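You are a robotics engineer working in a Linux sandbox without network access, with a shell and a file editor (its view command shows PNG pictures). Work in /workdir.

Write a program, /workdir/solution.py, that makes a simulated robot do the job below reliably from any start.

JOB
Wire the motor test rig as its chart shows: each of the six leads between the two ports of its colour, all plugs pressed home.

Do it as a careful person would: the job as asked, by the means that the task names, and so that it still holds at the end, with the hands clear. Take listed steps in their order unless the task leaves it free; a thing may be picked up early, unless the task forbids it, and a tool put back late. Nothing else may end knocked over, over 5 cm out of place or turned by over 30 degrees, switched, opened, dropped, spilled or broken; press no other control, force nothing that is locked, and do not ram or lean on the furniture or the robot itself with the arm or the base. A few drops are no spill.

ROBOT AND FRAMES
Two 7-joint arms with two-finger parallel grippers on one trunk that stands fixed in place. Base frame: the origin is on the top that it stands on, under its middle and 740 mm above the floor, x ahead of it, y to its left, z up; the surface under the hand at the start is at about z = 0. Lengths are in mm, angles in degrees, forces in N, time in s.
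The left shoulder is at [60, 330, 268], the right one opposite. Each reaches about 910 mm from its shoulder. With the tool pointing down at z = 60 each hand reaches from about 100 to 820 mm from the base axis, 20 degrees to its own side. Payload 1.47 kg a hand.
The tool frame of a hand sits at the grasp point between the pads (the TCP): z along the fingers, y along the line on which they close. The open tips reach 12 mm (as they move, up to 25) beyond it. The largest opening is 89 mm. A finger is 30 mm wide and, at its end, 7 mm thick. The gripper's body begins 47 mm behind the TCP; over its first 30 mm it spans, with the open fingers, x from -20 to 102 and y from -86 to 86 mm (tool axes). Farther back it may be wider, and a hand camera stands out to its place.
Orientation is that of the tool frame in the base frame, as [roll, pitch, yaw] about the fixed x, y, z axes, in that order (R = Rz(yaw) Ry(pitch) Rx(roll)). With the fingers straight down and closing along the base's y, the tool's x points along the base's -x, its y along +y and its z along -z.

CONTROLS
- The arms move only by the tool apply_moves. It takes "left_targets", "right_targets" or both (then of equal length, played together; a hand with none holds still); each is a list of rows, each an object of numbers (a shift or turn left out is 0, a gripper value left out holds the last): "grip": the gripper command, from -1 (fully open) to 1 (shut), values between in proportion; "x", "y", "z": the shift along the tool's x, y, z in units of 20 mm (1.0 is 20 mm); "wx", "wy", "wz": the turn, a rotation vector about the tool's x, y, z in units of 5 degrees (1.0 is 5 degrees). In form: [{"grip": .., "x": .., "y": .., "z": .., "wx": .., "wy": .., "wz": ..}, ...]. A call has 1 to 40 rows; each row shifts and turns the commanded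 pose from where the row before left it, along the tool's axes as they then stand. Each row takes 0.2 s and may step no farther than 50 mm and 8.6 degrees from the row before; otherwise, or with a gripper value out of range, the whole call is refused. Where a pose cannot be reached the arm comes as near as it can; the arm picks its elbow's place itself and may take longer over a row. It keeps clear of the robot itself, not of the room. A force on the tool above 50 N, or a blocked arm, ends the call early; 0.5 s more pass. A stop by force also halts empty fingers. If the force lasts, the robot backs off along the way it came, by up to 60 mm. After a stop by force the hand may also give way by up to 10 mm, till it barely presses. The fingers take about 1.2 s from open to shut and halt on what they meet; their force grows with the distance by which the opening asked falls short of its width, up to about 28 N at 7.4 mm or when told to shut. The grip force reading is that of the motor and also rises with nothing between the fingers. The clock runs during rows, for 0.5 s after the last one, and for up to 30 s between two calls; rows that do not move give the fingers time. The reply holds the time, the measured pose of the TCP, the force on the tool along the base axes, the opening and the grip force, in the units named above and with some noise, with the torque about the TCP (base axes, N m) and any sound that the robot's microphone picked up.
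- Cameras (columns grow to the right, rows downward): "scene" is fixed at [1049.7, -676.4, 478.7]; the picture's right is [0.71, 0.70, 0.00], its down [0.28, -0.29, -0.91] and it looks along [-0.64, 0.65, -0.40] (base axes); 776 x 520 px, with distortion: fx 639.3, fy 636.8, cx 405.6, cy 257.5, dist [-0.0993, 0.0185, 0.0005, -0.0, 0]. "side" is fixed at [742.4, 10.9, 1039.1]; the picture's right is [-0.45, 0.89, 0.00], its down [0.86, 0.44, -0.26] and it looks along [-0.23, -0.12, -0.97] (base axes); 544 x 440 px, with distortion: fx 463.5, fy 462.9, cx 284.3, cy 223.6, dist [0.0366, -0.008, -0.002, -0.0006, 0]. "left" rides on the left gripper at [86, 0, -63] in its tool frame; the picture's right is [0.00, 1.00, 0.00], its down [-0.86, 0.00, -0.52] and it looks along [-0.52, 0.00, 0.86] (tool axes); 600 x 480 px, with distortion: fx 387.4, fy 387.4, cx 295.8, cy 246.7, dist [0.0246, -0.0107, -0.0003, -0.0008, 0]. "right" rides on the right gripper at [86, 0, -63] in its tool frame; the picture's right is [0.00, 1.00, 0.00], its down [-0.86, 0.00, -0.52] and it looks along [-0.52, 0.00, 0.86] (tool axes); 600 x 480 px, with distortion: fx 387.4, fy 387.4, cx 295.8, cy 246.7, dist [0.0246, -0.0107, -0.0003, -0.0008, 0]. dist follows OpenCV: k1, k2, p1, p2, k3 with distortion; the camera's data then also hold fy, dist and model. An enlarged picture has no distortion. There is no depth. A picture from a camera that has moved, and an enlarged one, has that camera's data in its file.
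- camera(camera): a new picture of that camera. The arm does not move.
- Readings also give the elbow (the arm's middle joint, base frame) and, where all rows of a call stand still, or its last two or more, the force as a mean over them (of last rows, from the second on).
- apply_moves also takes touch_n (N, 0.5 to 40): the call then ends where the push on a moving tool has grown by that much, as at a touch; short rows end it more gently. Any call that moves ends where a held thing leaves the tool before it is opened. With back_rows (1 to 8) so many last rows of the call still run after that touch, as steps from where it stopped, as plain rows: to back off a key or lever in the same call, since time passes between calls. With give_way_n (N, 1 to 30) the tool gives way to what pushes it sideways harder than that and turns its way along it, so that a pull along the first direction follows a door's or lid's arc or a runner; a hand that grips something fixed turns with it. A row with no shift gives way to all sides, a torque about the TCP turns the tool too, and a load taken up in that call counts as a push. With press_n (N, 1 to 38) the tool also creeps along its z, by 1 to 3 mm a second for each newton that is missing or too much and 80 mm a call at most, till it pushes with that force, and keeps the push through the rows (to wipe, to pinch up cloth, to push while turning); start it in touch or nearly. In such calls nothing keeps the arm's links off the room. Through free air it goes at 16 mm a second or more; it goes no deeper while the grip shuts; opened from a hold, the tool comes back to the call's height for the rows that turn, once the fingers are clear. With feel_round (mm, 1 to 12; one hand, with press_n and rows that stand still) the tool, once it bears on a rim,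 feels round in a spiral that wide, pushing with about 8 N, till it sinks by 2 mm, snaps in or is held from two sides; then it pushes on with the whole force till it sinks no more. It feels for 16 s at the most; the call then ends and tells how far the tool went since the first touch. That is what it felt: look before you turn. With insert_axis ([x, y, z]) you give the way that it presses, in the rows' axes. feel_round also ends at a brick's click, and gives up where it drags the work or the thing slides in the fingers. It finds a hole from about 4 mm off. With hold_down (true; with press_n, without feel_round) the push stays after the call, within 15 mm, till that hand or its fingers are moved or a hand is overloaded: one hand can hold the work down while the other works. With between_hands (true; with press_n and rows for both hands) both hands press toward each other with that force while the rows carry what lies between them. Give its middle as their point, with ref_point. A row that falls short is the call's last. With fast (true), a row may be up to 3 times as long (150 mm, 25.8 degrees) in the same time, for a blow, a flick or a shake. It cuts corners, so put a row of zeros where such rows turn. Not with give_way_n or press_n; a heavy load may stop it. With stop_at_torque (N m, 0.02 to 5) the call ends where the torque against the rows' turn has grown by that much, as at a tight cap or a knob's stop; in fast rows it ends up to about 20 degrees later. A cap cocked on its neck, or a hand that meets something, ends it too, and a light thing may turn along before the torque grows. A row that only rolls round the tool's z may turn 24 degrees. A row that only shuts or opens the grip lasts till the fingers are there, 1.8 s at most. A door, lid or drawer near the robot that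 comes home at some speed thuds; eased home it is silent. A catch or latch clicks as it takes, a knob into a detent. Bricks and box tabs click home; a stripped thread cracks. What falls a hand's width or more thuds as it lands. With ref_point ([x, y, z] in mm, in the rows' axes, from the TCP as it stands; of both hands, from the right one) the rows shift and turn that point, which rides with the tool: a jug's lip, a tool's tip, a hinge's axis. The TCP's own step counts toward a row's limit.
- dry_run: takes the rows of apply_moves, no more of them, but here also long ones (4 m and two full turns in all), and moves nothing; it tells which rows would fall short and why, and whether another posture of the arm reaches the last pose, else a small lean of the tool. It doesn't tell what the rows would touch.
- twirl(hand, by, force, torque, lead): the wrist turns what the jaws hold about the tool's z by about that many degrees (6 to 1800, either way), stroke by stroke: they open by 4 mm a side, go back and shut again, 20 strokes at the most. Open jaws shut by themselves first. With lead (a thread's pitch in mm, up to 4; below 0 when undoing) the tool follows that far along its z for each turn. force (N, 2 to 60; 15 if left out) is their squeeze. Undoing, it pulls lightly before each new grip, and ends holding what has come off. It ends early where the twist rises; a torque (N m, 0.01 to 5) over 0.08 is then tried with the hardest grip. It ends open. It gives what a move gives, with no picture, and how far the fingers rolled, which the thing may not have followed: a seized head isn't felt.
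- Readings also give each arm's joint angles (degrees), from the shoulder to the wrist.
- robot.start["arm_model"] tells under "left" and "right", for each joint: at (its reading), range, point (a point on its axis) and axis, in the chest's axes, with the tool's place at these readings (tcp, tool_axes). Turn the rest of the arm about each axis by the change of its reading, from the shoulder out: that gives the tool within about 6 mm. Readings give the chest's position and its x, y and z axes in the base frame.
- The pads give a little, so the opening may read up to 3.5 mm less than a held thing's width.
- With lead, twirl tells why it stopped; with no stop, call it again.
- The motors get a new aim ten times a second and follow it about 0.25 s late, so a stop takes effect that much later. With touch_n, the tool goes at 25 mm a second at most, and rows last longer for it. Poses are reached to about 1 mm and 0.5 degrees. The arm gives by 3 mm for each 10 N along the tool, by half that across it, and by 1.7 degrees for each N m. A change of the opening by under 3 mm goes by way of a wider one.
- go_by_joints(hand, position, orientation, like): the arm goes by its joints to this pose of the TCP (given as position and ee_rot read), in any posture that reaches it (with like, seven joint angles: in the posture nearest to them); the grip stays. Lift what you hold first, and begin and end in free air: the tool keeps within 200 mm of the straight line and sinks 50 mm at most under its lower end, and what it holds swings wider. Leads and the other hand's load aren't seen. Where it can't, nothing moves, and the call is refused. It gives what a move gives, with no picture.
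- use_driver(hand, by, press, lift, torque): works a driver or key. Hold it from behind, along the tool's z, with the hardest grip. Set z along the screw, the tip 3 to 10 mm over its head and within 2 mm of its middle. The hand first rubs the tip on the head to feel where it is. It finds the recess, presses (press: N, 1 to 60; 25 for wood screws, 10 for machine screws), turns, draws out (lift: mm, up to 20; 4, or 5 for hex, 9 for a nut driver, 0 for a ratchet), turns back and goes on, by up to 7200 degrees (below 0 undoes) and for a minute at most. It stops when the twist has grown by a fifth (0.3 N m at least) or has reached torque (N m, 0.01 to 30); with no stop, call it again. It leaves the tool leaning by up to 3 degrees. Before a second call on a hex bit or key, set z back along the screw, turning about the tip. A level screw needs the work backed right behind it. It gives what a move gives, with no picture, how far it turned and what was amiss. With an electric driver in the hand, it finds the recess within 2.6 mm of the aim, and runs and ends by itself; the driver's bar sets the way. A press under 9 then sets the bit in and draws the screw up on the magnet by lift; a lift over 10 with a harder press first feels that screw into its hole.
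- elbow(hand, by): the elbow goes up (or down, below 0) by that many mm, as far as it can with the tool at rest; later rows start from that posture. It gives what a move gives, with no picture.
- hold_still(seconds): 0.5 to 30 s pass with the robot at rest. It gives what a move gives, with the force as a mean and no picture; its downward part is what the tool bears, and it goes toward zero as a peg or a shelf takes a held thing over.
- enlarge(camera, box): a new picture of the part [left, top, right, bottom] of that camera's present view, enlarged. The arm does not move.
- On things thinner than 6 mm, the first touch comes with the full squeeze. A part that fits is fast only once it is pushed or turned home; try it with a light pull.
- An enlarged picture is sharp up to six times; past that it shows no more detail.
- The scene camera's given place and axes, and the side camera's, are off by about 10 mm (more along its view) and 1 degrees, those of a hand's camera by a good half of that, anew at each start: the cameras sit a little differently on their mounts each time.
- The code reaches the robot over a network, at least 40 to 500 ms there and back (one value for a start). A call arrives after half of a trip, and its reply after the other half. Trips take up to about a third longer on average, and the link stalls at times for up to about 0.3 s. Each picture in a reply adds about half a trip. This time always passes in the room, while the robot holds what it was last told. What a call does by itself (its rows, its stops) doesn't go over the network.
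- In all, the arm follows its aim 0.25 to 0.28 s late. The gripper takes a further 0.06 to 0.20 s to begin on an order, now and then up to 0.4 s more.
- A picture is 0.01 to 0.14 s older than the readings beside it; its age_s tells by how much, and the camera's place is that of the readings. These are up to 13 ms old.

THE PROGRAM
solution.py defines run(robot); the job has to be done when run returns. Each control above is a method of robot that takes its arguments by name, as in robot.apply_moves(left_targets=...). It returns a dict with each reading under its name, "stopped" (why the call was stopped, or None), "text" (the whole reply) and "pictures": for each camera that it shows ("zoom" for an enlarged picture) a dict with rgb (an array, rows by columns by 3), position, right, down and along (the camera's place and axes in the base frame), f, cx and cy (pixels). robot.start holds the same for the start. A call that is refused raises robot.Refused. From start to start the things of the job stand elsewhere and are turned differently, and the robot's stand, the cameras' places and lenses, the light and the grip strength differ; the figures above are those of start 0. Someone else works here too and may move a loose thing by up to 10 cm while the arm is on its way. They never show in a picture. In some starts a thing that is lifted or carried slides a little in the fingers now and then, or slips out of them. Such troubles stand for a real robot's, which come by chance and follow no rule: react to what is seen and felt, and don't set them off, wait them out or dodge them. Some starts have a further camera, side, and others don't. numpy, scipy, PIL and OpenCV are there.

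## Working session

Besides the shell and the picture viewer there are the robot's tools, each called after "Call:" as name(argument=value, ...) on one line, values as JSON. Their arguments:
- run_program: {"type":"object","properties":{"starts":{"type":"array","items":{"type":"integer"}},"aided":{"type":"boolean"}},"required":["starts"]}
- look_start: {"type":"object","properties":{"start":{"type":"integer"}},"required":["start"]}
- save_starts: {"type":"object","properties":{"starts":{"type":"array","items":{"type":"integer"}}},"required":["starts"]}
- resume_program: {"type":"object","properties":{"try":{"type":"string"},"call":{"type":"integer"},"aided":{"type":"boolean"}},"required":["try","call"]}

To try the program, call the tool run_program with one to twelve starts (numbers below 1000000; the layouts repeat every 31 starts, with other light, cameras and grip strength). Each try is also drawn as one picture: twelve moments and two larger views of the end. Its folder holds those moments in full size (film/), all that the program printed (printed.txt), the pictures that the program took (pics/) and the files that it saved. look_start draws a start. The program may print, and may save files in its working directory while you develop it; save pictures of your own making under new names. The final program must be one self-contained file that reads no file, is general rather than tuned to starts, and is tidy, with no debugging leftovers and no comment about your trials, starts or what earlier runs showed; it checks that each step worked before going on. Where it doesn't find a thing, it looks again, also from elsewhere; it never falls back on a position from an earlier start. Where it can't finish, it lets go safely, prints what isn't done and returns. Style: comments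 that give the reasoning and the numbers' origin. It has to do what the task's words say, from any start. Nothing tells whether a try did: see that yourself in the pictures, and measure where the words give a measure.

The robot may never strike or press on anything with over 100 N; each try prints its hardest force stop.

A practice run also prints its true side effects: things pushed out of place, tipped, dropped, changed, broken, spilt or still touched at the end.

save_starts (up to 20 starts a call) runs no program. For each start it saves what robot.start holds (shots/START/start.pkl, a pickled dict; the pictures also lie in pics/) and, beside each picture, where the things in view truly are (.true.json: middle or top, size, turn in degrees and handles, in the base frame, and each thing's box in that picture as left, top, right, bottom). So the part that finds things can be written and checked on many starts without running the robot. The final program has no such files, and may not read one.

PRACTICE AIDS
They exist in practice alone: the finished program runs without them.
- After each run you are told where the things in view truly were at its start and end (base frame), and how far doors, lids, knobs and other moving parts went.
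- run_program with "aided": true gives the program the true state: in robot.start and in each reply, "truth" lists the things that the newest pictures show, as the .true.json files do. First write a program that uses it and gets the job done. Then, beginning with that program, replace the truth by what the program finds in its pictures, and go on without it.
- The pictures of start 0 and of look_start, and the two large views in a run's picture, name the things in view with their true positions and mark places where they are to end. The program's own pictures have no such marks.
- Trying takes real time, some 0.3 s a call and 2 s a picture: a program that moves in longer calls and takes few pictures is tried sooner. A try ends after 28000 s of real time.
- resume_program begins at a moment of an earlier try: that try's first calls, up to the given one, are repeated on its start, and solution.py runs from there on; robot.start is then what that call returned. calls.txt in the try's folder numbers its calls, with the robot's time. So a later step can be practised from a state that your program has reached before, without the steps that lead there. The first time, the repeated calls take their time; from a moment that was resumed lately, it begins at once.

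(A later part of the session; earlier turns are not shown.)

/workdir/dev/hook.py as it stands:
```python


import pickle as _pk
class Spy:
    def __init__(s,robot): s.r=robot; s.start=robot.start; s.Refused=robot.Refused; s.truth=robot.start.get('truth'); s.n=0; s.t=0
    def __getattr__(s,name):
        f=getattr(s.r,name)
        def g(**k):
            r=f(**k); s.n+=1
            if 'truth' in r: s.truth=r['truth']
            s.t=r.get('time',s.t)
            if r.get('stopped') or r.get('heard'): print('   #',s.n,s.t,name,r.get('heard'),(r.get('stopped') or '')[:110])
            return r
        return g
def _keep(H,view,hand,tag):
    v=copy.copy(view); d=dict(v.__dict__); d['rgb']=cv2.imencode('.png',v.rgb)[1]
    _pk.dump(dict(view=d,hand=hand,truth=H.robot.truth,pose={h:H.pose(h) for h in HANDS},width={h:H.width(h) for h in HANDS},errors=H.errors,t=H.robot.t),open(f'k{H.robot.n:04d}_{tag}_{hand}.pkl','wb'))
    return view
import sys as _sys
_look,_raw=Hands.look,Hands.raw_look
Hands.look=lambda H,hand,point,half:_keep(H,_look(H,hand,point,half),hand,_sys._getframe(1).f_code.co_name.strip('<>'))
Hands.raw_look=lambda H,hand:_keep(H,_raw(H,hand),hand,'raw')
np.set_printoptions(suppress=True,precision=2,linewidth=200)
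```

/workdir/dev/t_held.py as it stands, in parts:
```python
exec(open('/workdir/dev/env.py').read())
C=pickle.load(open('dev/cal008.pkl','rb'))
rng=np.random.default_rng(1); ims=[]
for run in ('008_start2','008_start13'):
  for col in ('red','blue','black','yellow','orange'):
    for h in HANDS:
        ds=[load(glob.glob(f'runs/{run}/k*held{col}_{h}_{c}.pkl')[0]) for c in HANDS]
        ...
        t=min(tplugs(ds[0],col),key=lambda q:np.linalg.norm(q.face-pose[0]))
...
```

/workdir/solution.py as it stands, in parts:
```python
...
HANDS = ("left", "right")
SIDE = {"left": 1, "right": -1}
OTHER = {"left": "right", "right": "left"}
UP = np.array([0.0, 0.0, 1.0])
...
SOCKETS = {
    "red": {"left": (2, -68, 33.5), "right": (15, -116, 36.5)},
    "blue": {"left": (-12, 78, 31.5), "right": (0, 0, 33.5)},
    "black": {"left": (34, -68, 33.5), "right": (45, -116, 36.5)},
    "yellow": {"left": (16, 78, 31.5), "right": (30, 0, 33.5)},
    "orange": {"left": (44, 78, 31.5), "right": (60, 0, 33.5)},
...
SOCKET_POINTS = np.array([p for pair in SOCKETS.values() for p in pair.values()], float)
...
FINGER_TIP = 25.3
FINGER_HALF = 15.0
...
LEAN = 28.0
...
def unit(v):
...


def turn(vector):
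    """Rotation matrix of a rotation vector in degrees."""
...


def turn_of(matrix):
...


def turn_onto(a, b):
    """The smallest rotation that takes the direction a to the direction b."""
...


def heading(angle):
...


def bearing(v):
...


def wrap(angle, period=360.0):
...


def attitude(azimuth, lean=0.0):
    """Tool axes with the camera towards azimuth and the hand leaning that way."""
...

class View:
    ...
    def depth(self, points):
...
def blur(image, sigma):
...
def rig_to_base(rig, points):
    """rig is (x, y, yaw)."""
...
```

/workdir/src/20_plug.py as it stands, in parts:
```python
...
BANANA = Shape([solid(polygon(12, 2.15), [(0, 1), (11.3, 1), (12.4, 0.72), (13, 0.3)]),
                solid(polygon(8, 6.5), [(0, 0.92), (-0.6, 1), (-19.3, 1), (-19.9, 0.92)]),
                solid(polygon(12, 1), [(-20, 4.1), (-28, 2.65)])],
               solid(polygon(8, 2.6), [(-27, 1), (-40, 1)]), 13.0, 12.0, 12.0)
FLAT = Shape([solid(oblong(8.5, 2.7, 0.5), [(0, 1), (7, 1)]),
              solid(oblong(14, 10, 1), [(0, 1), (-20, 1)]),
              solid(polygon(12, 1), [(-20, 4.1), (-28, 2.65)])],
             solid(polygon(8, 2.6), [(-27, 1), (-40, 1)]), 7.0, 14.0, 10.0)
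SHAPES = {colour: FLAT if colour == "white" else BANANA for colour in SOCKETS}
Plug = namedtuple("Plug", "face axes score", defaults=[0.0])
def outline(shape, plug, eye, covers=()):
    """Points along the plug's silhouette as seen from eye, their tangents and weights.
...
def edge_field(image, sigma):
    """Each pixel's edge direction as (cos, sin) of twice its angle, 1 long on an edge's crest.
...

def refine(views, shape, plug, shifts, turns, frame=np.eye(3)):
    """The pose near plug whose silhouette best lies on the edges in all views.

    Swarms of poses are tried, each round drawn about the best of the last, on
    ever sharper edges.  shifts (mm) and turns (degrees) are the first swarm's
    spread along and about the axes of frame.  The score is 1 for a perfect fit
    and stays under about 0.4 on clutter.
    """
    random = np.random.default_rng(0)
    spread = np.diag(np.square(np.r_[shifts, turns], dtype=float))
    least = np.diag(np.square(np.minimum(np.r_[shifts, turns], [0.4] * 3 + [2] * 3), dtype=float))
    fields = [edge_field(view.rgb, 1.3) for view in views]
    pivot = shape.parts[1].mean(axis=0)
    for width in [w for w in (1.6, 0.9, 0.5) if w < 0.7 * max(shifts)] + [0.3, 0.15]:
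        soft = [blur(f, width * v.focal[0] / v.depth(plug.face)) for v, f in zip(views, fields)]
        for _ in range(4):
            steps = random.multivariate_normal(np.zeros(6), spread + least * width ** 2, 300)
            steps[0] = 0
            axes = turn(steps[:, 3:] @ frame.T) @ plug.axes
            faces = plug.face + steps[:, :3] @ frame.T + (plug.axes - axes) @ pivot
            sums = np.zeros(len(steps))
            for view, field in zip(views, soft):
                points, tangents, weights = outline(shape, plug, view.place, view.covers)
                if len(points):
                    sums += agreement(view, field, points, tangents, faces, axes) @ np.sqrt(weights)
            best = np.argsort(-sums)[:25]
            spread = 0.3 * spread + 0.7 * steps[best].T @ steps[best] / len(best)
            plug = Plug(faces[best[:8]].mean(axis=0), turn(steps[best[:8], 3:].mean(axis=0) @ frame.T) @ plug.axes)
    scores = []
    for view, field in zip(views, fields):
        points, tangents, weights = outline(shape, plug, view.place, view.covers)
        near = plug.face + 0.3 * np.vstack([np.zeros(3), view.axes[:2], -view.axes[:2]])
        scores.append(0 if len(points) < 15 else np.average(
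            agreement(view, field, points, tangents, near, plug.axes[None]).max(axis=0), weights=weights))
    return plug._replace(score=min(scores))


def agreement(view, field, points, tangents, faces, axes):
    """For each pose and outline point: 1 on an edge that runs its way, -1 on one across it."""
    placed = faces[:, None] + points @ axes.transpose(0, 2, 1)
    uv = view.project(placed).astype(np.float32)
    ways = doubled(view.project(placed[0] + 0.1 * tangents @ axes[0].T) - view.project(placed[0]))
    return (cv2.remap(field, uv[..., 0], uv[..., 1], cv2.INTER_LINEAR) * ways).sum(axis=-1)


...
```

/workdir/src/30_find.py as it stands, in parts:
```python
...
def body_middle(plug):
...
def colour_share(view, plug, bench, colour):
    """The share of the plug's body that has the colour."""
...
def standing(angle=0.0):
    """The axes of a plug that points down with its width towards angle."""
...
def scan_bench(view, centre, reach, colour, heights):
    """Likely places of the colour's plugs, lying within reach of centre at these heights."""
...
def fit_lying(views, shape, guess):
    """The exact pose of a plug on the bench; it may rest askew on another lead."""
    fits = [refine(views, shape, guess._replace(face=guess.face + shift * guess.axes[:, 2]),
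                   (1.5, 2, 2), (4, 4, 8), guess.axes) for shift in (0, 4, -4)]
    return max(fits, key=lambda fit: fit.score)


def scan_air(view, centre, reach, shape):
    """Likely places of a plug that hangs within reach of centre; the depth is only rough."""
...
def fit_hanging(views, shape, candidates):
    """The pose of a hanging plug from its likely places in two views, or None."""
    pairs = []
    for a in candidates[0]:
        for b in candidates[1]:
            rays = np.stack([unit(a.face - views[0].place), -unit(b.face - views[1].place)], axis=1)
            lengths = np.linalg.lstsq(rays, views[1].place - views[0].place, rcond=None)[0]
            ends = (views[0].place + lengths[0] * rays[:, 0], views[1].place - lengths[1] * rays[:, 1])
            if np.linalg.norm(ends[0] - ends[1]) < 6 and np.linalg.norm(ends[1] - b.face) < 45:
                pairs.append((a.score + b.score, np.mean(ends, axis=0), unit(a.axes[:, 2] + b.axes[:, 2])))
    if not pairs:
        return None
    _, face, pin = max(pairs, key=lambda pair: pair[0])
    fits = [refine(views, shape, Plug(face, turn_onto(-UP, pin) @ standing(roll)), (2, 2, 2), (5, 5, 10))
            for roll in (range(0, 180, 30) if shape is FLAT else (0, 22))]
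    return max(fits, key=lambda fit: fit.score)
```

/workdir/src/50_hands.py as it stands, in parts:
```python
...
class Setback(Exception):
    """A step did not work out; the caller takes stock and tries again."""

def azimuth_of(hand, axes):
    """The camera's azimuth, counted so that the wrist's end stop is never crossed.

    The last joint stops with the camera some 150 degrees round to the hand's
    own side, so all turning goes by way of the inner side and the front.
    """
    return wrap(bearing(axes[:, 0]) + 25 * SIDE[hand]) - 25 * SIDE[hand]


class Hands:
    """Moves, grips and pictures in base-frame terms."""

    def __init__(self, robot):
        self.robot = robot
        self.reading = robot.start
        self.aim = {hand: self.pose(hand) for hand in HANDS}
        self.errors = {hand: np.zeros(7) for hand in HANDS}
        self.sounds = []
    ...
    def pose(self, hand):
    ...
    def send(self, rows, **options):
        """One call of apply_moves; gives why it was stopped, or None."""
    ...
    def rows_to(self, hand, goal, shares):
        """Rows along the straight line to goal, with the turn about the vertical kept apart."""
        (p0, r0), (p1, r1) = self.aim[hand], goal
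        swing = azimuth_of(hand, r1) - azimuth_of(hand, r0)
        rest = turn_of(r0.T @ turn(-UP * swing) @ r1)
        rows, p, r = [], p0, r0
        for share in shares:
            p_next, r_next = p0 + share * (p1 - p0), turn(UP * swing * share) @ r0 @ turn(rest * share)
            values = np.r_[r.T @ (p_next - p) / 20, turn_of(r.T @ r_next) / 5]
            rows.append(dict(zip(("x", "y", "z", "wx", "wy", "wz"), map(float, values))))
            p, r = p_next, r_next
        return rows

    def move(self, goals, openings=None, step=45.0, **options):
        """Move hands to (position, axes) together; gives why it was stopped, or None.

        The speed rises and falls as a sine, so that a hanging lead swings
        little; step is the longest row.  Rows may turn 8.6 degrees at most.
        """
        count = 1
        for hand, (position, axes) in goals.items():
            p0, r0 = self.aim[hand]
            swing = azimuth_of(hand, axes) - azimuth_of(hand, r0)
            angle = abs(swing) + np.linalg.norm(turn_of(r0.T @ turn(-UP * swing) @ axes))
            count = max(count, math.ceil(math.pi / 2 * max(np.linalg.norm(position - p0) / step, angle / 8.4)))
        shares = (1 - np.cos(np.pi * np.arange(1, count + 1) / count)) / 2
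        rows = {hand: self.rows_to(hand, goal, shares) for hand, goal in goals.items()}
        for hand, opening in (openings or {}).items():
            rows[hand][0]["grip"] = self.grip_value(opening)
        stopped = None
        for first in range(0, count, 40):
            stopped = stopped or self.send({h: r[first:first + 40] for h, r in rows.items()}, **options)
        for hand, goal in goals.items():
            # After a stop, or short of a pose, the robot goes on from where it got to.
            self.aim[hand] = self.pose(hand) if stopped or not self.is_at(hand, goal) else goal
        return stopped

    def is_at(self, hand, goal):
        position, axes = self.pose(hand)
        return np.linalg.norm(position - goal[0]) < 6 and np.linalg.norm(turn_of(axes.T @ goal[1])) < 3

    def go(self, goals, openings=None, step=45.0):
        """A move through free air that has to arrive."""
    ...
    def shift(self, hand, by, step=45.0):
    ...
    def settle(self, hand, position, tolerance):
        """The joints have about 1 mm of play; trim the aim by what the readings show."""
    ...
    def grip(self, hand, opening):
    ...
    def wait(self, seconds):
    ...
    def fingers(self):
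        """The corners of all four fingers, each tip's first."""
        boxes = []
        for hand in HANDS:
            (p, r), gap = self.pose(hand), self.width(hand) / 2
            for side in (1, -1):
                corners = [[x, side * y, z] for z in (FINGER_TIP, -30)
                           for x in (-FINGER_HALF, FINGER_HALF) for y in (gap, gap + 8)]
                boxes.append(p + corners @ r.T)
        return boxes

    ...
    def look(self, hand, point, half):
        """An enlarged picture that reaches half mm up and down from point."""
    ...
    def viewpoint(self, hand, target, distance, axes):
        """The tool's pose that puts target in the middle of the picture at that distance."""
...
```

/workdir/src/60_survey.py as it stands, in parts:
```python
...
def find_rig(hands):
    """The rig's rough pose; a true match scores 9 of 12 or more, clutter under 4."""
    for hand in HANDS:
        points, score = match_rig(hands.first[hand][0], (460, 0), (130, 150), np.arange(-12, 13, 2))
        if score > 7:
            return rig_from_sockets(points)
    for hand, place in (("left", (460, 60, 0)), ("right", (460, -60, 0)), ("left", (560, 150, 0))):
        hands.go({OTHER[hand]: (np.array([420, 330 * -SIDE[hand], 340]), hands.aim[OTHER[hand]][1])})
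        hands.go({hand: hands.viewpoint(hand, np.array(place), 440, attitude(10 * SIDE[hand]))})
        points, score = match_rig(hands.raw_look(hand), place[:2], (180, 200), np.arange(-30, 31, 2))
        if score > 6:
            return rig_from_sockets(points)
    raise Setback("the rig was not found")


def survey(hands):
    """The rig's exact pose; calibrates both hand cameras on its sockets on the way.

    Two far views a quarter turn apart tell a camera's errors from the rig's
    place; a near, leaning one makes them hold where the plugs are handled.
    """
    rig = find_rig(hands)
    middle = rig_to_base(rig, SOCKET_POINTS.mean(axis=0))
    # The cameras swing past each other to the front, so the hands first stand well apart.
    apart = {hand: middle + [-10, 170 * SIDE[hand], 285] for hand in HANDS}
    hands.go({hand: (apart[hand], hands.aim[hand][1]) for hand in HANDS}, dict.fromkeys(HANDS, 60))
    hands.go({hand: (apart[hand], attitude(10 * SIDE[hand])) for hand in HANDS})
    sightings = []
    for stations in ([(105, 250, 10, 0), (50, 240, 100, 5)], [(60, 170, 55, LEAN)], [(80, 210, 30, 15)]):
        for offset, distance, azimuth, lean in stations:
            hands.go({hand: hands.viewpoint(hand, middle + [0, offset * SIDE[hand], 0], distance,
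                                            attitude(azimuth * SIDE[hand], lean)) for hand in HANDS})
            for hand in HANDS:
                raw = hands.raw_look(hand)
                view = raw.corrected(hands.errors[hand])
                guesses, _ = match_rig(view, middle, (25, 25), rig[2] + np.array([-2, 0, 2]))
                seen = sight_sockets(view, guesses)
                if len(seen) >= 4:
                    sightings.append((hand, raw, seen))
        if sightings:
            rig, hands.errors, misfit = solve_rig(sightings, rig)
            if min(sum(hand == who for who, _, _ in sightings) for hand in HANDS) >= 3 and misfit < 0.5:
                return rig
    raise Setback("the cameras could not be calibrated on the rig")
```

```bash
cd /workdir; python - <<'E'
s=open('/workdir/src/20_plug.py').read()
a=s.index('def refine('); b=s.index('def agreement(')
s=s[:a]+'''def refine(views, shape, plug, shifts, turns, frame=np.eye(3)):
    """The pose near plug whose silhouette best lies on the edges in one or two views.

    Swarms of poses are tried, each round drawn about the best of the last, on
    ever sharper edges.  shifts (mm) and turns (degrees) are the first swarm's
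    spread along and about the axes of frame.  The score is 1 for a perfect fit
    and stays under about 0.55 on clutter.
    """
    random = np.random.default_rng(0)
    # Two lines of sight miss each other by a few tenths of a mm; that gap is a seventh unknown.
    gap, gaps = 0.0, [np.zeros(3)]
    if len(views) == 2:
        normal = unit(np.cross(plug.face - views[0].place, plug.face - views[1].place))
        gaps = [normal, -normal]
    spread = np.diag(np.square(np.r_[shifts, turns, 0.3]))
    least = np.diag(np.square(np.minimum(np.r_[shifts, turns, 0.3], [0.4, 0.4, 0.4, 2, 2, 2, 0.2])))
    fields = [edge_field(view.rgb, 1.3) for view in views]
    pivot = shape.parts[1].mean(axis=0)
    for width in [w for w in (1.6, 0.9, 0.5) if w < 0.7 * max(shifts)] + [0.3, 0.15]:
        soft = [blur(f, width * v.focal[0] / max(v.depth(plug.face), 60)) for v, f in zip(views, fields)]
        for _ in range(4):
            steps = random.multivariate_normal(np.zeros(7), spread + least * width ** 2, 300)
            steps[0] = 0
            steps[:, 6] = np.clip(steps[:, 6], -1 - gap, 1 - gap)
            axes = turn(steps[:, 3:6] @ frame.T) @ plug.axes
            faces = plug.face + steps[:, :3] @ frame.T + (plug.axes - axes) @ pivot
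            sums = np.zeros(len(steps))
            for view, field, way in zip(views, soft, gaps):
                points, tangents, weights = outline(shape, plug, view.place, view.covers)
                if len(points):
                    moved = faces + np.outer(gap + steps[:, 6], way)
                    sums += agreement(view, field, points, tangents, moved, axes) @ np.sqrt(weights)
            best = np.argsort(-sums)[:25]
            spread = 0.3 * spread + 0.7 * steps[best].T @ steps[best] / len(best)
            mean = steps[best[:8]].mean(axis=0)
            plug, gap = Plug(faces[best[:8]].mean(axis=0), turn(frame @ mean[3:6]) @ plug.axes), gap + mean[6]
    scores = []
    for view, field, way in zip(views, fields, gaps):
        points, tangents, weights = outline(shape, plug, view.place, view.covers)
        near = plug.face + gap * way + 0.3 * np.vstack([np.zeros(3), view.axes[:2], -view.axes[:2]])
        scores.append(0 if len(points) < 15 else np.average(
            agreement(view, field, points, tangents, near, plug.axes[None]).max(axis=0), weights=weights))
    return plug._replace(score=min(scores))


def best_fit(views, shape, guesses, shifts, turns, frame=np.eye(3)):
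    return max((refine(views, shape, guess, shifts, turns, frame) for guess in guesses), key=lambda fit: fit.score)


'''+s[b:]
open('/workdir/src/20_plug.py','w').write(s)
s=open('/workdir/src/30_find.py').read()
s=s.replace('''    fits = [refine(views, shape, guess._replace(face=guess.face + shift * guess.axes[:, 2]),
                   (1.5, 2, 2), (4, 4, 8), guess.axes) for shift in (0, 4, -4)]
    return max(fits, key=lambda fit: fit.score)
''','''    guesses = [guess._replace(face=guess.face + shift * guess.axes[:, 2]) for shift in (0, 3, -3)]
    return best_fit(views, shape, guesses, (1.5, 2, 2), (4, 4, 8), guess.axes)
''')
s=s.replace('''    fits = [refine(views, shape, Plug(face, turn_onto(-UP, pin) @ standing(roll)), (2, 2, 2), (5, 5, 10))
            for roll in (range(0, 180, 30) if shape is FLAT else (0, 22))]
    return max(fits, key=lambda fit: fit.score)
''','''    guesses = [Plug(face, turn_onto(-UP, pin) @ standing(roll))
               for roll in (range(0, 180, 30) if shape is FLAT else (0, 22))]
    return best_fit(views, shape, guesses, (2, 2, 2), (5, 5, 10))
''')
open('/workdir/src/30_find.py','w').write(s)
s=open('/workdir/src/50_hands.py').read()
a=s.index('def azimuth_of'); b=s.index('class Hands')
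s=s[:a]+'''def swing_between(start, end):
    """The turn about the vertical between two attitudes, by way of the front.

    The wrist's end stop lies with the camera towards the shoulder.
    """
    swing = bearing(end[:, 0]) - bearing(start[:, 0])
    return wrap(swing) if abs(wrap(swing)) < 20 else swing


'''+s[b:]
s=s.replace("swing = azimuth_of(hand, r1) - azimuth_of(hand, r0)","swing = swing_between(r0, r1)")
s=s.replace("swing = azimuth_of(hand, axes) - azimuth_of(hand, r0)","swing = swing_between(r0, axes)")
s=s.replace('''    def is_at(self''','''    def unwind(self, hand, position, axes):
        """Go to a pose in the plain posture: elbow up, wrist in the middle of its range.

        An arm may start with its wrist wound either way, and a turn against
        the stop would make it swing its elbow down to the chart.
        """
        angles = Rotation.from_matrix(axes).as_euler("xyz", degrees=True)
        self.reading = self.robot.go_by_joints(hand=hand, position=[float(v) for v in position],
                                               orientation=[float(v) for v in angles],
                                               like=[20, -10, 0, 105, 0, 85, 30])
        self.aim[hand] = self.pose(hand)

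    def is_at(self''')
open('/workdir/src/50_hands.py','w').write(s)
s=open('/workdir/src/60_survey.py').read()
a=s.index('    rig = find_rig(hands)'); b=s.index('    sightings = []')
s=s[:a]+'''    # 400 mm is well over the chart (250 mm), even though a joint move may sink by 50.
    hands.go({hand: (np.r_[hands.aim[hand][0][:2], 400], hands.aim[hand][1]) for hand in HANDS},
             dict.fromkeys(HANDS, 60))
    for hand in HANDS:
        hands.unwind(hand, [450, 190 * SIDE[hand], 380], attitude(10 * SIDE[hand]))
    rig = find_rig(hands)
    middle = rig_to_base(rig, SOCKET_POINTS.mean(axis=0))
'''+s[b:]
s=s.replace("(np.array([420, 330 * -SIDE[hand], 340]), hands.aim[OTHER[hand]][1])","(np.array([450, -330 * SIDE[hand], 380]), attitude(0))")
open('/workdir/src/60_survey.py','w').write(s)
E
cat > src/70_job.py <<'E'


# ------------------------------------------------------------------ the job

# The rig's board in the rig's frame, from the same pictures as the sockets.
BOARD_LOW, BOARD_HIGH, BOARD_TOP = np.array([-38, -256]), np.array([97, 188]), 8
# Behind this line (rig x) the chart may lean over a plug.
CHART_LINE = -55

# A plug held for plugging, in the tool's frame: upright when the hand leans by
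# LEAN, with its face 3.5 mm lower than the lowest corner of the fingers.
GRIP_PIN = np.array([math.sin(math.radians(LEAN)), 0, math.cos(math.radians(LEAN))])
GRIP_FACE = np.array([8, 0, FINGER_TIP]) + GRIP_PIN * ((FINGER_HALF - 8) * GRIP_PIN[0] + 3.5)

# How a hand holds a plug: for plugging (then plug is its pose in the tool's
# frame), or as it was picked up, with the pin to the camera (way 1) or from it (-1).
Hold = namedtuple("Hold", "plug way", defaults=[None, 1])
Find = namedtuple("Find", "hand plug view")


def carrying(face, axes):
    """The tool's pose that has a plug's face at that point, in the plugging grip."""
    return face - axes @ GRIP_FACE, axes


class Job:
    """The steps of wiring a lead; each checks its result and raises Setback if it is amiss."""

    def __init__(self, hands, rig):
        self.hands = hands
        self.rig = rig
        self.held = dict.fromkeys(HANDS)
        self.home = set()
        self.misses = []
        self.setbacks = 0

    def at(self, x, y, z):
        return rig_to_base(self.rig, [x, y, z])

    def on_rig(self, point):
        return (point - self.at(0, 0, 0)) @ turn(UP * self.rig[2])

    def socket(self, colour, hand):
        return self.at(*SOCKETS[colour][hand])

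    def seated(self, colour):
        return [hand for hand in HANDS if (colour, hand) in self.home]

    def holders(self):
        """The hands that still hold their plug; a body is at least 10 mm thick."""
        for hand in HANDS:
            if self.held[hand] and self.hands.width(hand) < 8.5:
                self.held[hand] = None
        return [hand for hand in HANDS if self.held[hand]]

    def close_on(self, hand, shape):
        """Shut the fingers; True if what they met is as thick as the plug's body."""
        return shape.thickness - 1.5 < self.hands.grip(hand, 0) < shape.width + 2

    def let_go(self, hand, opening):
        self.held[hand] = None
        self.hands.grip(hand, opening)

    # ---- finding a lead and picking it up

    def lookout(self, hand, x=0, y=None, azimuth=0):
        """A pose that looks down on the bench, 16 degrees off the vertical to avoid glare."""
        y = -25 + 300 * SIDE[hand] if y is None else y
        return self.hands.viewpoint(hand, self.at(x, y, 6), 350, attitude(azimuth, -15))

    def spot(self, hand, colour, x, y, half, heights):
        """The colour's plugs round a place on the bench, each confirmed by an enlarged picture."""
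        centre = self.at(x, y, 6)
        guesses, bench = scan_bench(self.hands.look(hand, centre, half), centre, (half, 1.1 * half), colour, heights)
        finds = []
        for guess in guesses:
            if guess.score < max(0.25, 0.75 * guesses[0].score):
                break
            if any(np.linalg.norm(body_middle(guess) - body_middle(f.plug)) < 20 for f in finds):
                continue
            view = self.hands.look(hand, body_middle(guess), 32)
            plug = fit_lying([view], SHAPES[colour], guess)
            if plug.score > (0.6 if self.setbacks < 2 else 0.5) and colour_share(view, plug, bench, colour) > 0.5:
                finds.append(Find(hand, plug, view))
        return finds

    def search(self, colour):
        """Yields what is found, view by view: beside the rig, further back, on it and further out."""
        # After a setback the cameras look from another side.
        azimuth = (0, 25, -25)[self.setbacks % 3]
        self.hands.go({hand: self.lookout(hand, azimuth=azimuth) for hand in HANDS}, dict.fromkeys(HANDS, 89))
        for x, half in ((30, 140), (-160, 120)):
            for hand in sorted(HANDS, key=lambda h: SIDE[h] * -SOCKETS[colour]["right"][1] - SIDE[h] * 20, reverse=False):
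                yield self.spot(hand, colour, x, -25 + 300 * SIDE[hand], half, [6])
        for y in (-170, 110, -25, -500, 450):
            hand = "left" if y > 0 else "right"
            self.hands.go({hand: self.lookout(hand, 0, y, azimuth), OTHER[hand]: self.lookout(OTHER[hand])})
            yield self.spot(hand, colour, 10, y, 140, [6, 16, 42, 60])

    def off_board(self, middle, way, opening):
        """The shortest shift that takes fingers round a plug on the bench clear of the board."""
        reach = np.array([FINGER_HALF * way, (opening / 2 + 7.5) * np.cross(UP, way)])
        corners = self.on_rig(middle + np.array([[1, 1], [1, -1], [-1, 1], [-1, -1]]) @ reach)[:, :2]
        room = np.r_[BOARD_HIGH - corners.min(axis=0), corners.max(axis=0) - BOARD_LOW] + 1.5
        if room.min() <= 0 or middle[2] > BOARD_TOP + 3:
            return np.zeros(3)
        return room.min() * heading(self.rig[2] + 90 * np.argmin(room))

    def misses_at(self, plug):
        return sum(np.linalg.norm(body_middle(plug) - miss) < 25 for miss in self.misses)

    def pick(self, colour):
        def trouble(find):
            return self.misses_at(find.plug) + 1.5 * (self.on_rig(body_middle(find.plug))[0] < CHART_LINE)

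        finds = []
        for more in self.search(colour):
            finds += more
            if any(trouble(find) < 1.5 for find in finds):
                break
        if not finds:
            raise Setback("the lead was not found")
        self.lift(colour, min(finds, key=lambda find: trouble(find) - find.plug.face[0] / 1000))

    def lift(self, colour, find):
        """Take a lying plug from above and raise it till the lead hangs."""
        hands, shape, (hand, plug, view) = self.hands, SHAPES[colour], find
        # A plug that was missed before is gripped further back or forward: something lies beside it.
        back = (-1, 9, -8)[self.misses_at(plug) % 3]
        self.misses.append(body_middle(plug))
        way = 1 if abs(bearing(plug.axes[:, 2])) < 105 else -1
        opening = shape.width + 7
        axes = attitude(bearing(way * plug.axes[:, 2]))
        middle = body_middle(plug)
        hands.go({hand: (np.r_[middle[:2], 290 if self.on_rig(middle)[0] < CHART_LINE else 200], axes),
                  OTHER[hand]: self.lookout(OTHER[hand])}, {hand: opening})
        above = {hand: (middle + UP * 80, axes)}
        if self.on_rig(middle)[0] >= CHART_LINE:
            hands.go(above)
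        elif hands.move(above, touch_n=2):
            raise Setback("the way down to the plug is barred")
        plug = fit_lying([view, hands.look(hand, middle, 32)], shape, plug)
        if plug.score < 0.42:
            self.misses.pop()
            raise Setback("the plug is no longer where it was seen")
        pin = heading(bearing(plug.axes[:, 2]))
        axes, middle = attitude(bearing(way * pin)), body_middle(plug) - back * pin
        hands.go({hand: (middle + UP * 65, axes)})
        hands.settle(hand, middle + UP * 65, 0.8)
        self.land(hand, middle[2] - 10)
        slide = self.off_board(middle, pin, opening)
        if slide.any() and hands.pose(hand)[0][2] - FINGER_TIP > BOARD_TOP - 2:
            # One finger stands on the board: it pushes the plug out and steps down beside it.
            hands.shift(hand, slide * (1 + 1 / np.linalg.norm(slide)), step=4)
            self.land(hand, middle[2] - 10)
        if not self.close_on(hand, shape):
            hands.grip(hand, opening)
            raise Setback("the fingers did not close on the plug")
        self.held[hand] = Hold(way=way)
        self.misses.pop()
        # Rising back along the cable peels the lead off the bench instead of dragging it.
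        top = hands.aim[hand][0] - 60 * pin
        top[0], top[2] = max(top[0], min(middle[0], self.rig[0])), 300
        hands.shift(hand, UP * 15)
        hands.go({hand: (top, axes)}, step=30)

    def land(self, hand, height):
        """Lower the finger tips towards that height till they touch, then ease off."""
        position, axes = self.hands.aim[hand]
        if self.hands.move({hand: (np.r_[position[:2], height + FINGER_TIP], axes)}, step=5, touch_n=3):
            self.hands.shift(hand, UP * 0.8)

    # ---- taking the hanging plug

    def sight_hanging(self, colour, taker, expected, azimuth):
        """The hanging plug's pose, from two views 35 degrees apart."""
        hands, shape = self.hands, SHAPES[colour]
        views, candidates = [], []
        for angle, back, reach in ((azimuth + 35 * SIDE[taker], 75, 55), (azimuth, 60, 30)):
            hands.go({taker: carrying(expected + back * heading(angle), attitude(angle, LEAN))}, {taker: 89})
            views.append(hands.look(taker, expected + UP * 8, reach + 15))
            candidates.append(scan_air(views[-1], expected, reach, shape))
            expected = candidates[-1][0].face
        plug = fit_hanging(views, shape, candidates)
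        if not plug or plug.score < 0.45:
            raise Setback("the hanging plug was not seen")
        return plug

    def hand_over(self, colour, holder):
        """Let the lead hang beside the rig and take its free plug in the plugging grip."""
        hands, shape, taker, hold = self.hands, SHAPES[colour], OTHER[holder], self.held[holder]
        # The cable is stiff: from a level plug it bends down to hang 88 mm out and 200 mm
        # below the hand, from an upright one it arches over to some 72 mm out and 155 mm below.
        side, out, drop, azimuth = (SIDE[taker], 72, 155, 55) if hold.plug else (SIDE[holder], 88, 200, 68)
        azimuth *= SIDE[taker]
        away = SIDE[holder] * (110 if shape is FLAT and not hold.plug else 70)
        # 160 mm keeps the taking hand's camera over the leads that already stand.
        expected = self.at(-5, -32 + 263 * side, 160 + 8 * (self.setbacks % 3))
        first = azimuth + 35 * SIDE[taker]
        hands.go({holder: (expected + out * heading(away) + drop * UP, attitude(wrap(away + 90 * (hold.way - 1)))),
                  taker: carrying(expected + 130 * heading(first) + UP * 60, attitude(first, LEAN))},
                 {taker: 89}, step=30)
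        hands.wait(1 + min(self.setbacks, 2))
        plug = self.sight_hanging(colour, taker, expected + [20 * bool(hold.plug), 0, 0], azimuth)
        for _ in range(2 if shape is FLAT else 0):
            # A flat plug has to be met square, best by its narrow sides; the holder turns it so.
            twist = wrap(bearing(plug.axes[:, 0]) + 90 - azimuth, 180)
            twist = wrap(twist, 90) if abs(twist) > 65 else twist
            if abs(twist) < 10:
                break
            (position, axes), spin = hands.aim[holder], turn(-UP * twist)
            hands.go({holder: (plug.face + spin @ (position - plug.face), spin @ axes)}, step=12)
            hands.wait(2)
            plug = self.sight_hanging(colour, taker, plug.face, azimuth)
        twist = wrap(bearing(plug.axes[:, 0]) - azimuth, 90) if shape is FLAT else 0
        axes = turn_onto(-UP, plug.axes[:, 2]) @ attitude(azimuth + twist, LEAN)
        hands.go({taker: carrying(plug.face + 45 * heading(azimuth + twist), axes)}, {taker: 36})
        hands.wait(0.6)
        hands.go({taker: carrying(plug.face, axes)}, step=20)
        hands.settle(taker, carrying(plug.face, axes)[0], 0.8)
        if not self.close_on(taker, shape):
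            hands.grip(taker, 36)
            hands.shift(taker, 60 * heading(azimuth))
            raise Setback("the hanging plug was missed")
        self.hold_upright(taker, shape)

    def hold_upright(self, hand, shape):
        """Note the plugging grip; the opening tells whether a flat plug is held by its faces."""
        across = np.array([0.0, 1.0, 0.0])
        if shape is FLAT and self.hands.width(hand) < (FLAT.width + FLAT.thickness) / 2:
            across = np.cross(across, GRIP_PIN)
        self.held[hand] = Hold(Plug(GRIP_FACE, np.stack([across, np.cross(GRIP_PIN, across), GRIP_PIN], axis=1)))

    def drop_end(self, hand):
        """Let one end go, so that it hangs from the other hand and can be taken anew."""
        self.let_go(hand, 30)
        self.hands.shift(hand, UP * 35 + 30 * heading(bearing(self.hands.aim[hand][0] - self.hands.aim[OTHER[hand]][0])))

    # ---- plugging

    def held_plug(self, hand):
        (position, axes), plug = self.hands.pose(hand), self.held[hand].plug
        return Plug(position + axes @ plug.face, axes @ plug.axes)

    def measure(self, colour, hand):
        """The held plug's pose as both cameras see it, as it may have slid or turned in the fingers."""
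        shape, (position, axes), guess = SHAPES[colour], self.hands.pose(hand), self.held_plug(hand)
        views = [self.hands.look(camera, guess.face, 24) for camera in HANDS]
        for slides, pitches in (([0], [0, 12, -12]), ([-6, 0, 6], [-28, -10, 10, 28])):
            guesses = []
            for slide in slides:
                for pitch in pitches:
                    turned = turn(axes[:, 1] * pitch) @ guess.axes
                    guesses.append(Plug(body_middle(guess) + (10 + slide) * turned[:, 2], turned))
            plug = best_fit(views, shape, guesses, (3, 0.7, 3), (2, 6, 2), axes)
            if plug.score > 0.45:
                break
        if plug.score < 0.3:
            raise Setback("the plug in the hand was not seen")
        self.held[hand] = Hold(Plug(axes.T @ (plug.face - position), axes.T @ plug.axes))
        return plug

    def plugging_attitude(self, colour, hand, across):
        """across is the plug's width in the tool's frame; a flat socket's slot runs along the rig's y.

        At 62 degrees the fingers fit between the plugs of a row and the hand leans away from the cable.
        """
        if SHAPES[colour] is BANANA:
            return attitude(62 * SIDE[hand], LEAN)
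        return attitude(self.rig[2] + (0 if abs(across[1]) > 0.7 else 90 * SIDE[hand]), LEAN)

    def plug_in(self, colour, hand):
        """Bring the held plug over its socket, with the other hand's camera beside it, and press it home."""
        hands, shape, other, socket = self.hands, SHAPES[colour], OTHER[hand], self.socket(colour, hand)
        axes = self.plugging_attitude(colour, hand, self.held[hand].plug.axes[:, 0])
        hover = socket + UP * (shape.pin + 18)
        watching = attitude(45 * SIDE[other], LEAN)
        if self.held[other]:
            beside = socket + [12, 110 * SIDE[other], 60]
            over = np.array([25, 0, 100])
            hands.go({hand: carrying(hover + over, axes), other: carrying(beside + over, watching)}, step=30)
        else:
            beside = socket + [35, 135 * SIDE[other], 105]
        hands.go({hand: carrying(hover, axes), other: carrying(beside, watching)}, step=30)
        plug = self.measure(colour, hand)
        square = turn_onto(plug.axes[:, 2], -UP)
        if np.linalg.norm(turn_of(square)) > 14 or np.linalg.norm(self.held[hand].plug.face - GRIP_FACE) > 9:
            self.drop_end(hand)
            raise Setback("the plug has slid too far in the fingers")
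        if shape is FLAT:
            square = turn(UP * wrap(self.rig[2] + 90 - bearing(square @ plug.axes[:, 0]), 180)) @ square
        axes = square @ hands.pose(hand)[1]
        ready = socket + UP * (shape.pin + 3) - axes @ self.held[hand].plug.face
        hands.go({hand: (ready, axes)}, step=15)
        hands.settle(hand, ready, 0.5)
        self.press_home(colour, hand)
        self.leave(colour, hand)

    def press_home(self, colour, hand):
        """Press till the plug snaps in.  It takes about 10 N, and slides in the fingers at 20."""
        hands, shape, socket = self.hands, SHAPES[colour], self.socket(colour, hand)
        for _ in range(3):
            down = [float(v) for v in hands.aim[hand][1].T @ -UP]
            hands.send({hand: [{}] * 10}, press_n=15, feel_round=3, insert_axis=down)
            hands.aim[hand] = hands.pose(hand)
            if "snap" in hands.sounds[-1] and self.held_plug(hand).face[2] - socket[2] < 3:
                return
            if hand not in self.holders():
                break
            plug = self.measure(colour, hand)
            tip = plug.face + shape.pin * plug.axes[:, 2] - socket
            if np.linalg.norm(tip[:2]) > 3 or tip[2] > -0.35 * shape.pin:
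                break
            # It stands in its socket but binds, or the fingers have landed: a new grip frees both.
            hands.grip(hand, hands.width(hand) + 5.5)
            self.grip_standing(colour, hand, max(plug.face[2] - socket[2], 0))
        raise Setback("the plug did not snap home")

    def grip_standing(self, colour, hand, height):
        """Close the open fingers on a plug that stands in its socket, that high above home."""
        hands, shape = self.hands, SHAPES[colour]
        across = self.held[hand].plug.axes[:, 0] if self.held[hand] else np.array([0, 1, 0])
        goal = carrying(self.socket(colour, hand) + UP * height, self.plugging_attitude(colour, hand, across))
        self.held[hand] = None
        if hands.move({hand: goal}, step=5, touch_n=6):
            raise Setback("the way to the standing plug is barred")
        hands.settle(hand, goal[0], 0.6)
        if not self.close_on(hand, shape):
            hands.grip(hand, shape.width + 6)
            raise Setback("the standing plug was missed")
        self.hold_upright(hand, shape)

    def leave(self, colour, hand):
        """Let go of a seated plug, opening only as far as its neighbours allow, and back away."""
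        self.home.add((colour, hand))
        self.let_go(hand, self.hands.width(hand) + 5.5)
        self.hands.shift(hand, -45 * self.hands.aim[hand][1][:, 2])
        self.hands.shift(hand, np.array([0, 40 * SIDE[hand], 90]))

    def reach_standing(self, colour, hand, height):
        axes = self.plugging_attitude(colour, hand, np.array([0, 1, 0]))
        position = carrying(self.socket(colour, hand) + UP * height - 45 * axes[:, 2], axes)[0]
        self.hands.go({hand: (position + [0, 40 * SIDE[hand], 100], axes), OTHER[hand]: self.lookout(OTHER[hand])},
                      {hand: SHAPES[colour].width + 8})
        self.hands.go({hand: (position, axes)})
        self.grip_standing(colour, hand, height)

    def unplug(self, colour, hand):
        """With the free end lost, the seated one is the sure handle: pull it and let the lead hang again."""
        self.reach_standing(colour, hand, 0)
        self.hands.shift(hand, UP * 25, step=4)
        if hand not in self.holders():
            raise Setback("the seated plug did not come out")
        self.home.discard((colour, hand))
        self.hands.shift(hand, UP * 240, step=25)

    # ---- the order of the steps

    def next_step(self, colour):
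        holders, seated = self.holders(), self.seated(colour)
        if not holders:
            self.unplug(colour, seated[0]) if seated else self.pick(colour)
        elif seated:
            self.plug_in(colour, holders[0])
        elif len(holders) == 1:
            self.hand_over(colour, holders[0])
        elif all(self.held[hand].plug for hand in HANDS):
            # The controller's end goes first, while there is most room round it.
            self.plug_in(colour, min(HANDS, key=lambda hand: abs(SOCKETS[colour][hand][1] + 34)))
        else:
            self.drop_end(next(hand for hand in HANDS if not self.held[hand].plug))

    def back_off(self, colour):
        """After a setback: up and clear, but never so far that the lead goes taut."""
        hands = self.hands
        hands.wait(1)
        holders = self.holders()
        tethered = len(holders) == 2 or self.seated(colour)
        for hand in sorted(HANDS, key=lambda h: h in holders):
            position, axes = hands.aim[hand] = hands.pose(hand)
            if hand not in holders and hands.width(hand) < 16:
                hands.grip(hand, 18)
            height = 220 if hand not in holders else 100 if tethered else 330
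            if position[2] < height:
                hands.move({hand: (np.r_[position[:2], height], axes)}, step=25)

    def put_down(self, colour):
        """Give up a lead: lower what is held till it has next to no way to fall, and let go."""
        if len(self.holders()) == 2:
            self.let_go("left", 30)
        for hand in self.holders():
            if not self.seated(colour):
                self.hands.move({OTHER[hand]: self.lookout(OTHER[hand])})
                self.hands.move({hand: (self.at(-30, -25 + 290 * SIDE[hand], 330), attitude(0))}, step=30)
                self.hands.move({hand: (self.at(60, -25 + 290 * SIDE[hand], 55), attitude(0))}, touch_n=3)
            self.let_go(hand, 30)
        self.back_off(colour)

    def wire(self, colour):
        self.setbacks, self.misses = 0, []
        while len(self.seated(colour)) < 2:
            try:
                self.next_step(colour)
            except (Setback, self.hands.robot.Refused) as reason:
                print(f"{colour} lead: {reason}")
                self.setbacks += 1
                self.back_off(colour)
                if self.setbacks >= 12:
                    return self.put_down(colour)


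def run(robot):
    hands = Hands(robot)
    job = Job(hands, survey(hands))
    for colour in SOCKETS:
        job.wire(colour)
    hands.move({hand: job.lookout(hand) for hand in HANDS})
    print("seated:", len(job.home))
E
python - <<'E'
s=open('/workdir/src/70_job.py').read()
s=s.replace("""            for hand in sorted(HANDS, key=lambda h: SIDE[h] * -SOCKETS[colour]["right"][1] - SIDE[h] * 20, reverse=False):
""","""            for hand in HANDS:
""")
open('/workdir/src/70_job.py','w').write(s)
E
cat > dev/trace.py <<'E'


def _fmt(x):
    if isinstance(x,Plug): return f'P({x.face.round(1)} pin{x.axes[:,2].round(2)} w{bearing(x.axes[:,0]):.0f} s{x.score:.2f})'
    if isinstance(x,Find): return x.hand+_fmt(x.plug)
    if isinstance(x,list): return '['+', '.join(map(_fmt,x))+']'
    if isinstance(x,Shape): return ''
    return str(x.round(1) if isinstance(x,np.ndarray) else x)
def _wrapm(name,pre=False):
    f=getattr(Job,name)
    def g(J,*a,**k):
        H=J.hands
        if pre: print(f'>> {H.robot.n} {H.robot.t} {name}',*map(_fmt,a),'elb',*[int(H.reading[h+'_elbow'][2]) for h in HANDS],flush=True)
        r=f(J,*a,**k)
        if not pre:
            x=''
            if name=='measure': p=J.held[a[1]].plug; x=f'inhand {(p.face-GRIP_FACE).round(1)} {(p.axes[:,2]-GRIP_PIN).round(2)}'
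            if name=='close_on': x=H.width(a[0])
            if name=='land': x=(H.pose(a[0])[0]-UP*FINGER_TIP).round(1),H.width(a[0])
            print(f'   {H.robot.n} {name}',*map(_fmt,a),'->',_fmt(r),x,flush=True)
        return r
    setattr(Job,name,g)
for _n in ('pick','hand_over','plug_in','unplug','drop_end','put_down','press_home'): _wrapm(_n,True)
for _n in ('spot','sight_hanging','measure','close_on','land'): _wrapm(_n)
_leave=Job.leave
def _lv(J,c,h):
    p=J.held_plug(h); print('   SEATED',c,h,(p.face-J.socket(c,h)).round(1),J.hands.reading.get(f'the {h} tool went since the first touch')); _leave(J,c,h)
Job.leave=_lv
_send=Hands.send; _low={h:999 for h in HANDS}
def _sd(H,*a,**k):
    r=_send(H,*a,**k)
    for h in HANDS: _low[h]=min(_low[h],H.reading[h+'_elbow'][2])
    return r
Hands.send=_sd
_run=run
def run(robot):
    R=Spy(robot); _run(R); R.camera(camera='scene'); print('lowest elbows',_low,'time',R.t)
_survey=survey
def survey(H):
    rig=_survey(H); print('RIG',rig,H.errors); _pk.dump((rig,H.errors),open('rig.pkl','wb')); return rig
E
cat > build.sh <<'E'
#!/bin/bash
cd /workdir
if [ "$1" = final ]; then cat src/*.py > solution.py; else cat src/*.py dev/hook.py dev/trace.py "$@" > solution.py; fi
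python -c "import solution" && wc -l solution.py
E
chmod +x build.sh; cat > dev/first_white.py <<'E'
_S=dict(SOCKETS)
def run(robot):
    R=Spy(robot); H=Hands(R); J=Job(H,survey(H))
    for c in ('red','white'): J.wire(c)
    H.move({h:J.lookout(h) for h in HANDS}); R.camera(camera='scene'); print('lowest elbows',_low,'time',R.t)
E
sed -i 's/self.setbacks >= 12/self.setbacks >= MAX_SETBACKS/' src/70_job.py; sed -i 's/^CHART_LINE = -55/CHART_LINE = -55\n# So many setbacks on one lead, and it is given up.\nMAX_SETBACKS = 12/' src/70_job.py; echo "MAX_SETBACKS=3" >> dev/first_white.py
./build.sh dev/first_white.py; python dev/t_held.py | cut -c1-150 | tail -10
```

```text
1243 solution.py
008_start13 red left [-0.5   0.75  0.36] 3.7 0.58 | [-0.54  0.76  0.37] 3.8 0.57 | [-0.44  0.62  0.39] 3.6 0.58
008_start13 red right [-2.76 -1.44  2.17] 9.2 0.54 | [-2.79 -1.39  2.2 ] 9.4 0.54 | [-2.81 -1.41  2.21] 9.4 0.54
008_start13 blue left [-1.48  0.02  1.31] 3.9 0.54 | [-1.59  0.05  1.27] 3.9 0.56 | [-1.6  -0.01  1.3 ] 4.1 0.56
008_start13 blue right [-0.11  0.13  0.07] 1.0 0.56 | [-0.15  0.11  0.09] 0.8 0.55 | [-0.06  0.16  0.06] 0.9 0.56
008_start13 black left [-0.27 -0.2   0.31] 1.9 0.56 | [-0.66  0.2   0.45] 2.5 0.54 | [-0.23 -0.35  0.12] 1.6 0.54
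008_start13 black right [-3.17 -0.72  1.84] 9.2 0.55 | [-3.19 -0.81  1.82] 9.6 0.54 | [-3.   -0.75  1.82] 8.4 0.53
008_start13 yellow left [-0.68 -1.21  0.94] 2.1 0.60 | [-0.57 -1.21  0.89] 1.5 0.60 | [-0.54 -1.18  0.93] 1.4 0.58
008_start13 yellow right [ 0.02 -0.6   0.84] 1.2 0.56 | [-0.02 -0.53  0.82] 0.8 0.56 | [-0.04 -0.57  0.83] 0.7 0.57
008_start13 orange left [ 0.18 -0.31  0.18] 0.8 0.60 | [ 0.15 -0.25  0.18] 0.6 0.60 | [ 0.2  -0.37  0.19] 0.8 0.61
008_start13 orange right [-3.63  0.07  3.51] 15.6 0.41 | [-0.59 -0.33  0.6 ] 0.9 0.52 | [-0.64 -0.38  0.69] 0.8 0.55
```

Call:
run_program(starts=[15])

```text
start 15: the program ran to its end; ended at 215 s after 108 calls; force stops 0; side effects: none; picture: runs/010_start15/film.png
truly, at the start (base frame, mm): red lead middle [325.0, -304.0, 3.0]; red plug middle [435.0, -299.0, 6.0], turned -88.0 degrees; red plug middle [215.0, -308.0, 6.0], turned 92.0 degrees; black lead middle [368.0, -403.0, 3.0]; black plug middle [479.0, -403.0, 6.0], turned -90.0 degrees; black plug middle [257.0, -403.0, 6.0], turned 90.0 degrees; blue lead middle [306.0, 218.0, 3.0]; blue plug middle [416.0, 222.0, 6.0], turned -88.0 degrees; blue plug middle [196.0, 214.0, 6.0], turned 92.0 degrees; yellow lead middle [388.0, 255.0, 4.0]; yellow plug middle [487.0, 204.0, 6.0], turned -115.0 degrees; yellow plug middle [287.0, 298.0, 6.0], turned 65.0 degrees; orange lead middle [374.0, 253.0, 3.0]; orange plug middle [484.0, 247.0, 6.0], turned -93.0 degrees; orange plug middle [263.0, 258.0, 6.0], turned 87.0 degrees; sensor lead middle [315.0, -355.0, 3.0]
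truly, at the end (base frame, mm): red lead middle [419.0, 198.0, 11.0]; red plug middle [315.0, 178.0, 6.0], turned 80.0 degrees; red plug middle [459.0, 265.0, 8.0], turned -18.0 degrees; black lead middle [368.0, -403.0, 3.0]; black plug middle [479.0, -403.0, 6.0], turned -90.0 degrees; black plug middle [257.0, -403.0, 6.0], turned 90.0 degrees; blue lead middle [306.0, 218.0, 3.0]; blue plug middle [416.0, 222.0, 6.0], turned -88.0 degrees; blue plug middle [196.0, 214.0, 6.0], turned 92.0 degrees; yellow lead middle [388.0, 255.0, 4.0]; yellow plug middle [487.0, 204.0, 6.0], turned -115.0 degrees; yellow plug middle [287.0, 298.0, 6.0], turned 65.0 degrees; orange lead middle [374.0, 253.0, 3.0]; orange plug middle [484.0, 247.0, 6.0], turned -93.0 degrees; orange plug middle [263.0, 258.0, 6.0], turned 87.0 degrees; sensor lead middle [427.0, 193.0, 26.0]
RIG [397.56 -21.5    0.41] {'left': array([ 3.24,  0.65, -1.68,  0.34, -0.2 ,  0.85,  0.31]), 'right': array([-0.13, -5.82, -3.29,  0.61,  0.03, -0.01,  0.31])}
>> 14 23.6 pick red elb 536 545
   20 spot left red 30 275 140 [6] -> [] 
   22 spot right red 30 -325 140 [6] -> [rightP([ 443.2 -299.8    6.4] pin[ 1.    0.05 -0.03] w93 s0.89)] 
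   # 28 45.9 apply_moves None stopped in row 15 (right hand): the force on the tool changed by as much as was asked; the commanded pose now 
   29 land right -5.621433881943527 -> None (array([ 432.9, -300.5,    1.2]), 18.3)
   30 close_on right  -> True 12.0
>> 32 53.1 hand_over red right elb 545 552
   38 sight_hanging red left [ 394.7 -316.5  160. ] 68 -> P([ 386.6 -316.6  154.6] pin[-0.02  0.08 -1.  ] w19 s0.91) 
   43 close_on left  -> True 12.1
>> 43 74.1 drop_end right elb 423 563
>> 45 76.7 hand_over red left elb 423 562
red lead: a pose was out of reach
>> 48 81.7 hand_over red left elb 381 564
red lead: a pose was out of reach
>> 51 85.7 hand_over red left elb 378 561
red lead: a pose was out of reach
>> 54 89.9 put_down red elb 383 562
>> 60 120.3 pick white elb 566 543
   66 spot left white 30 275 140 [6] -> [] 
   68 spot right white 30 -325 140 [6] -> [rightP([ 431.2 -359.7   -3.1] pin[ 0.99 -0.03 -0.11] w88 s0.88)] 
   # 73 136.9 apply_moves None stopped in row 14 (right hand): the force on the tool changed by as much as was asked; the commanded pose now 
   74 land right -6.974810207688114 -> None (array([ 423.2, -359. ,    1. ]), 21.4)
   75 close_on right  -> True 13.8
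>> 77 144.0 hand_over white right elb 544 551
   83 sight_hanging white left [ 394.7 -316.5  160. ] 68 -> P([ 379.7 -337.6  143. ] pin[ 0.01  0.   -1.  ] w161 s0.73) 
   89 close_on left  -> True 13.9
>> 89 166.6 drop_end right elb 437 543
>> 91 169.2 hand_over white left elb 437 547
white lead: a pose was out of reach
>> 94 174.3 hand_over white left elb 375 565
white lead: a pose was out of reach
>> 97 178.1 hand_over white left elb 382 564
white lead: a pose was out of reach
>> 100 182.1 put_down white elb 382 561
lowest elbows {'left': 375.3, 'right': 540.8} time 214.2
```

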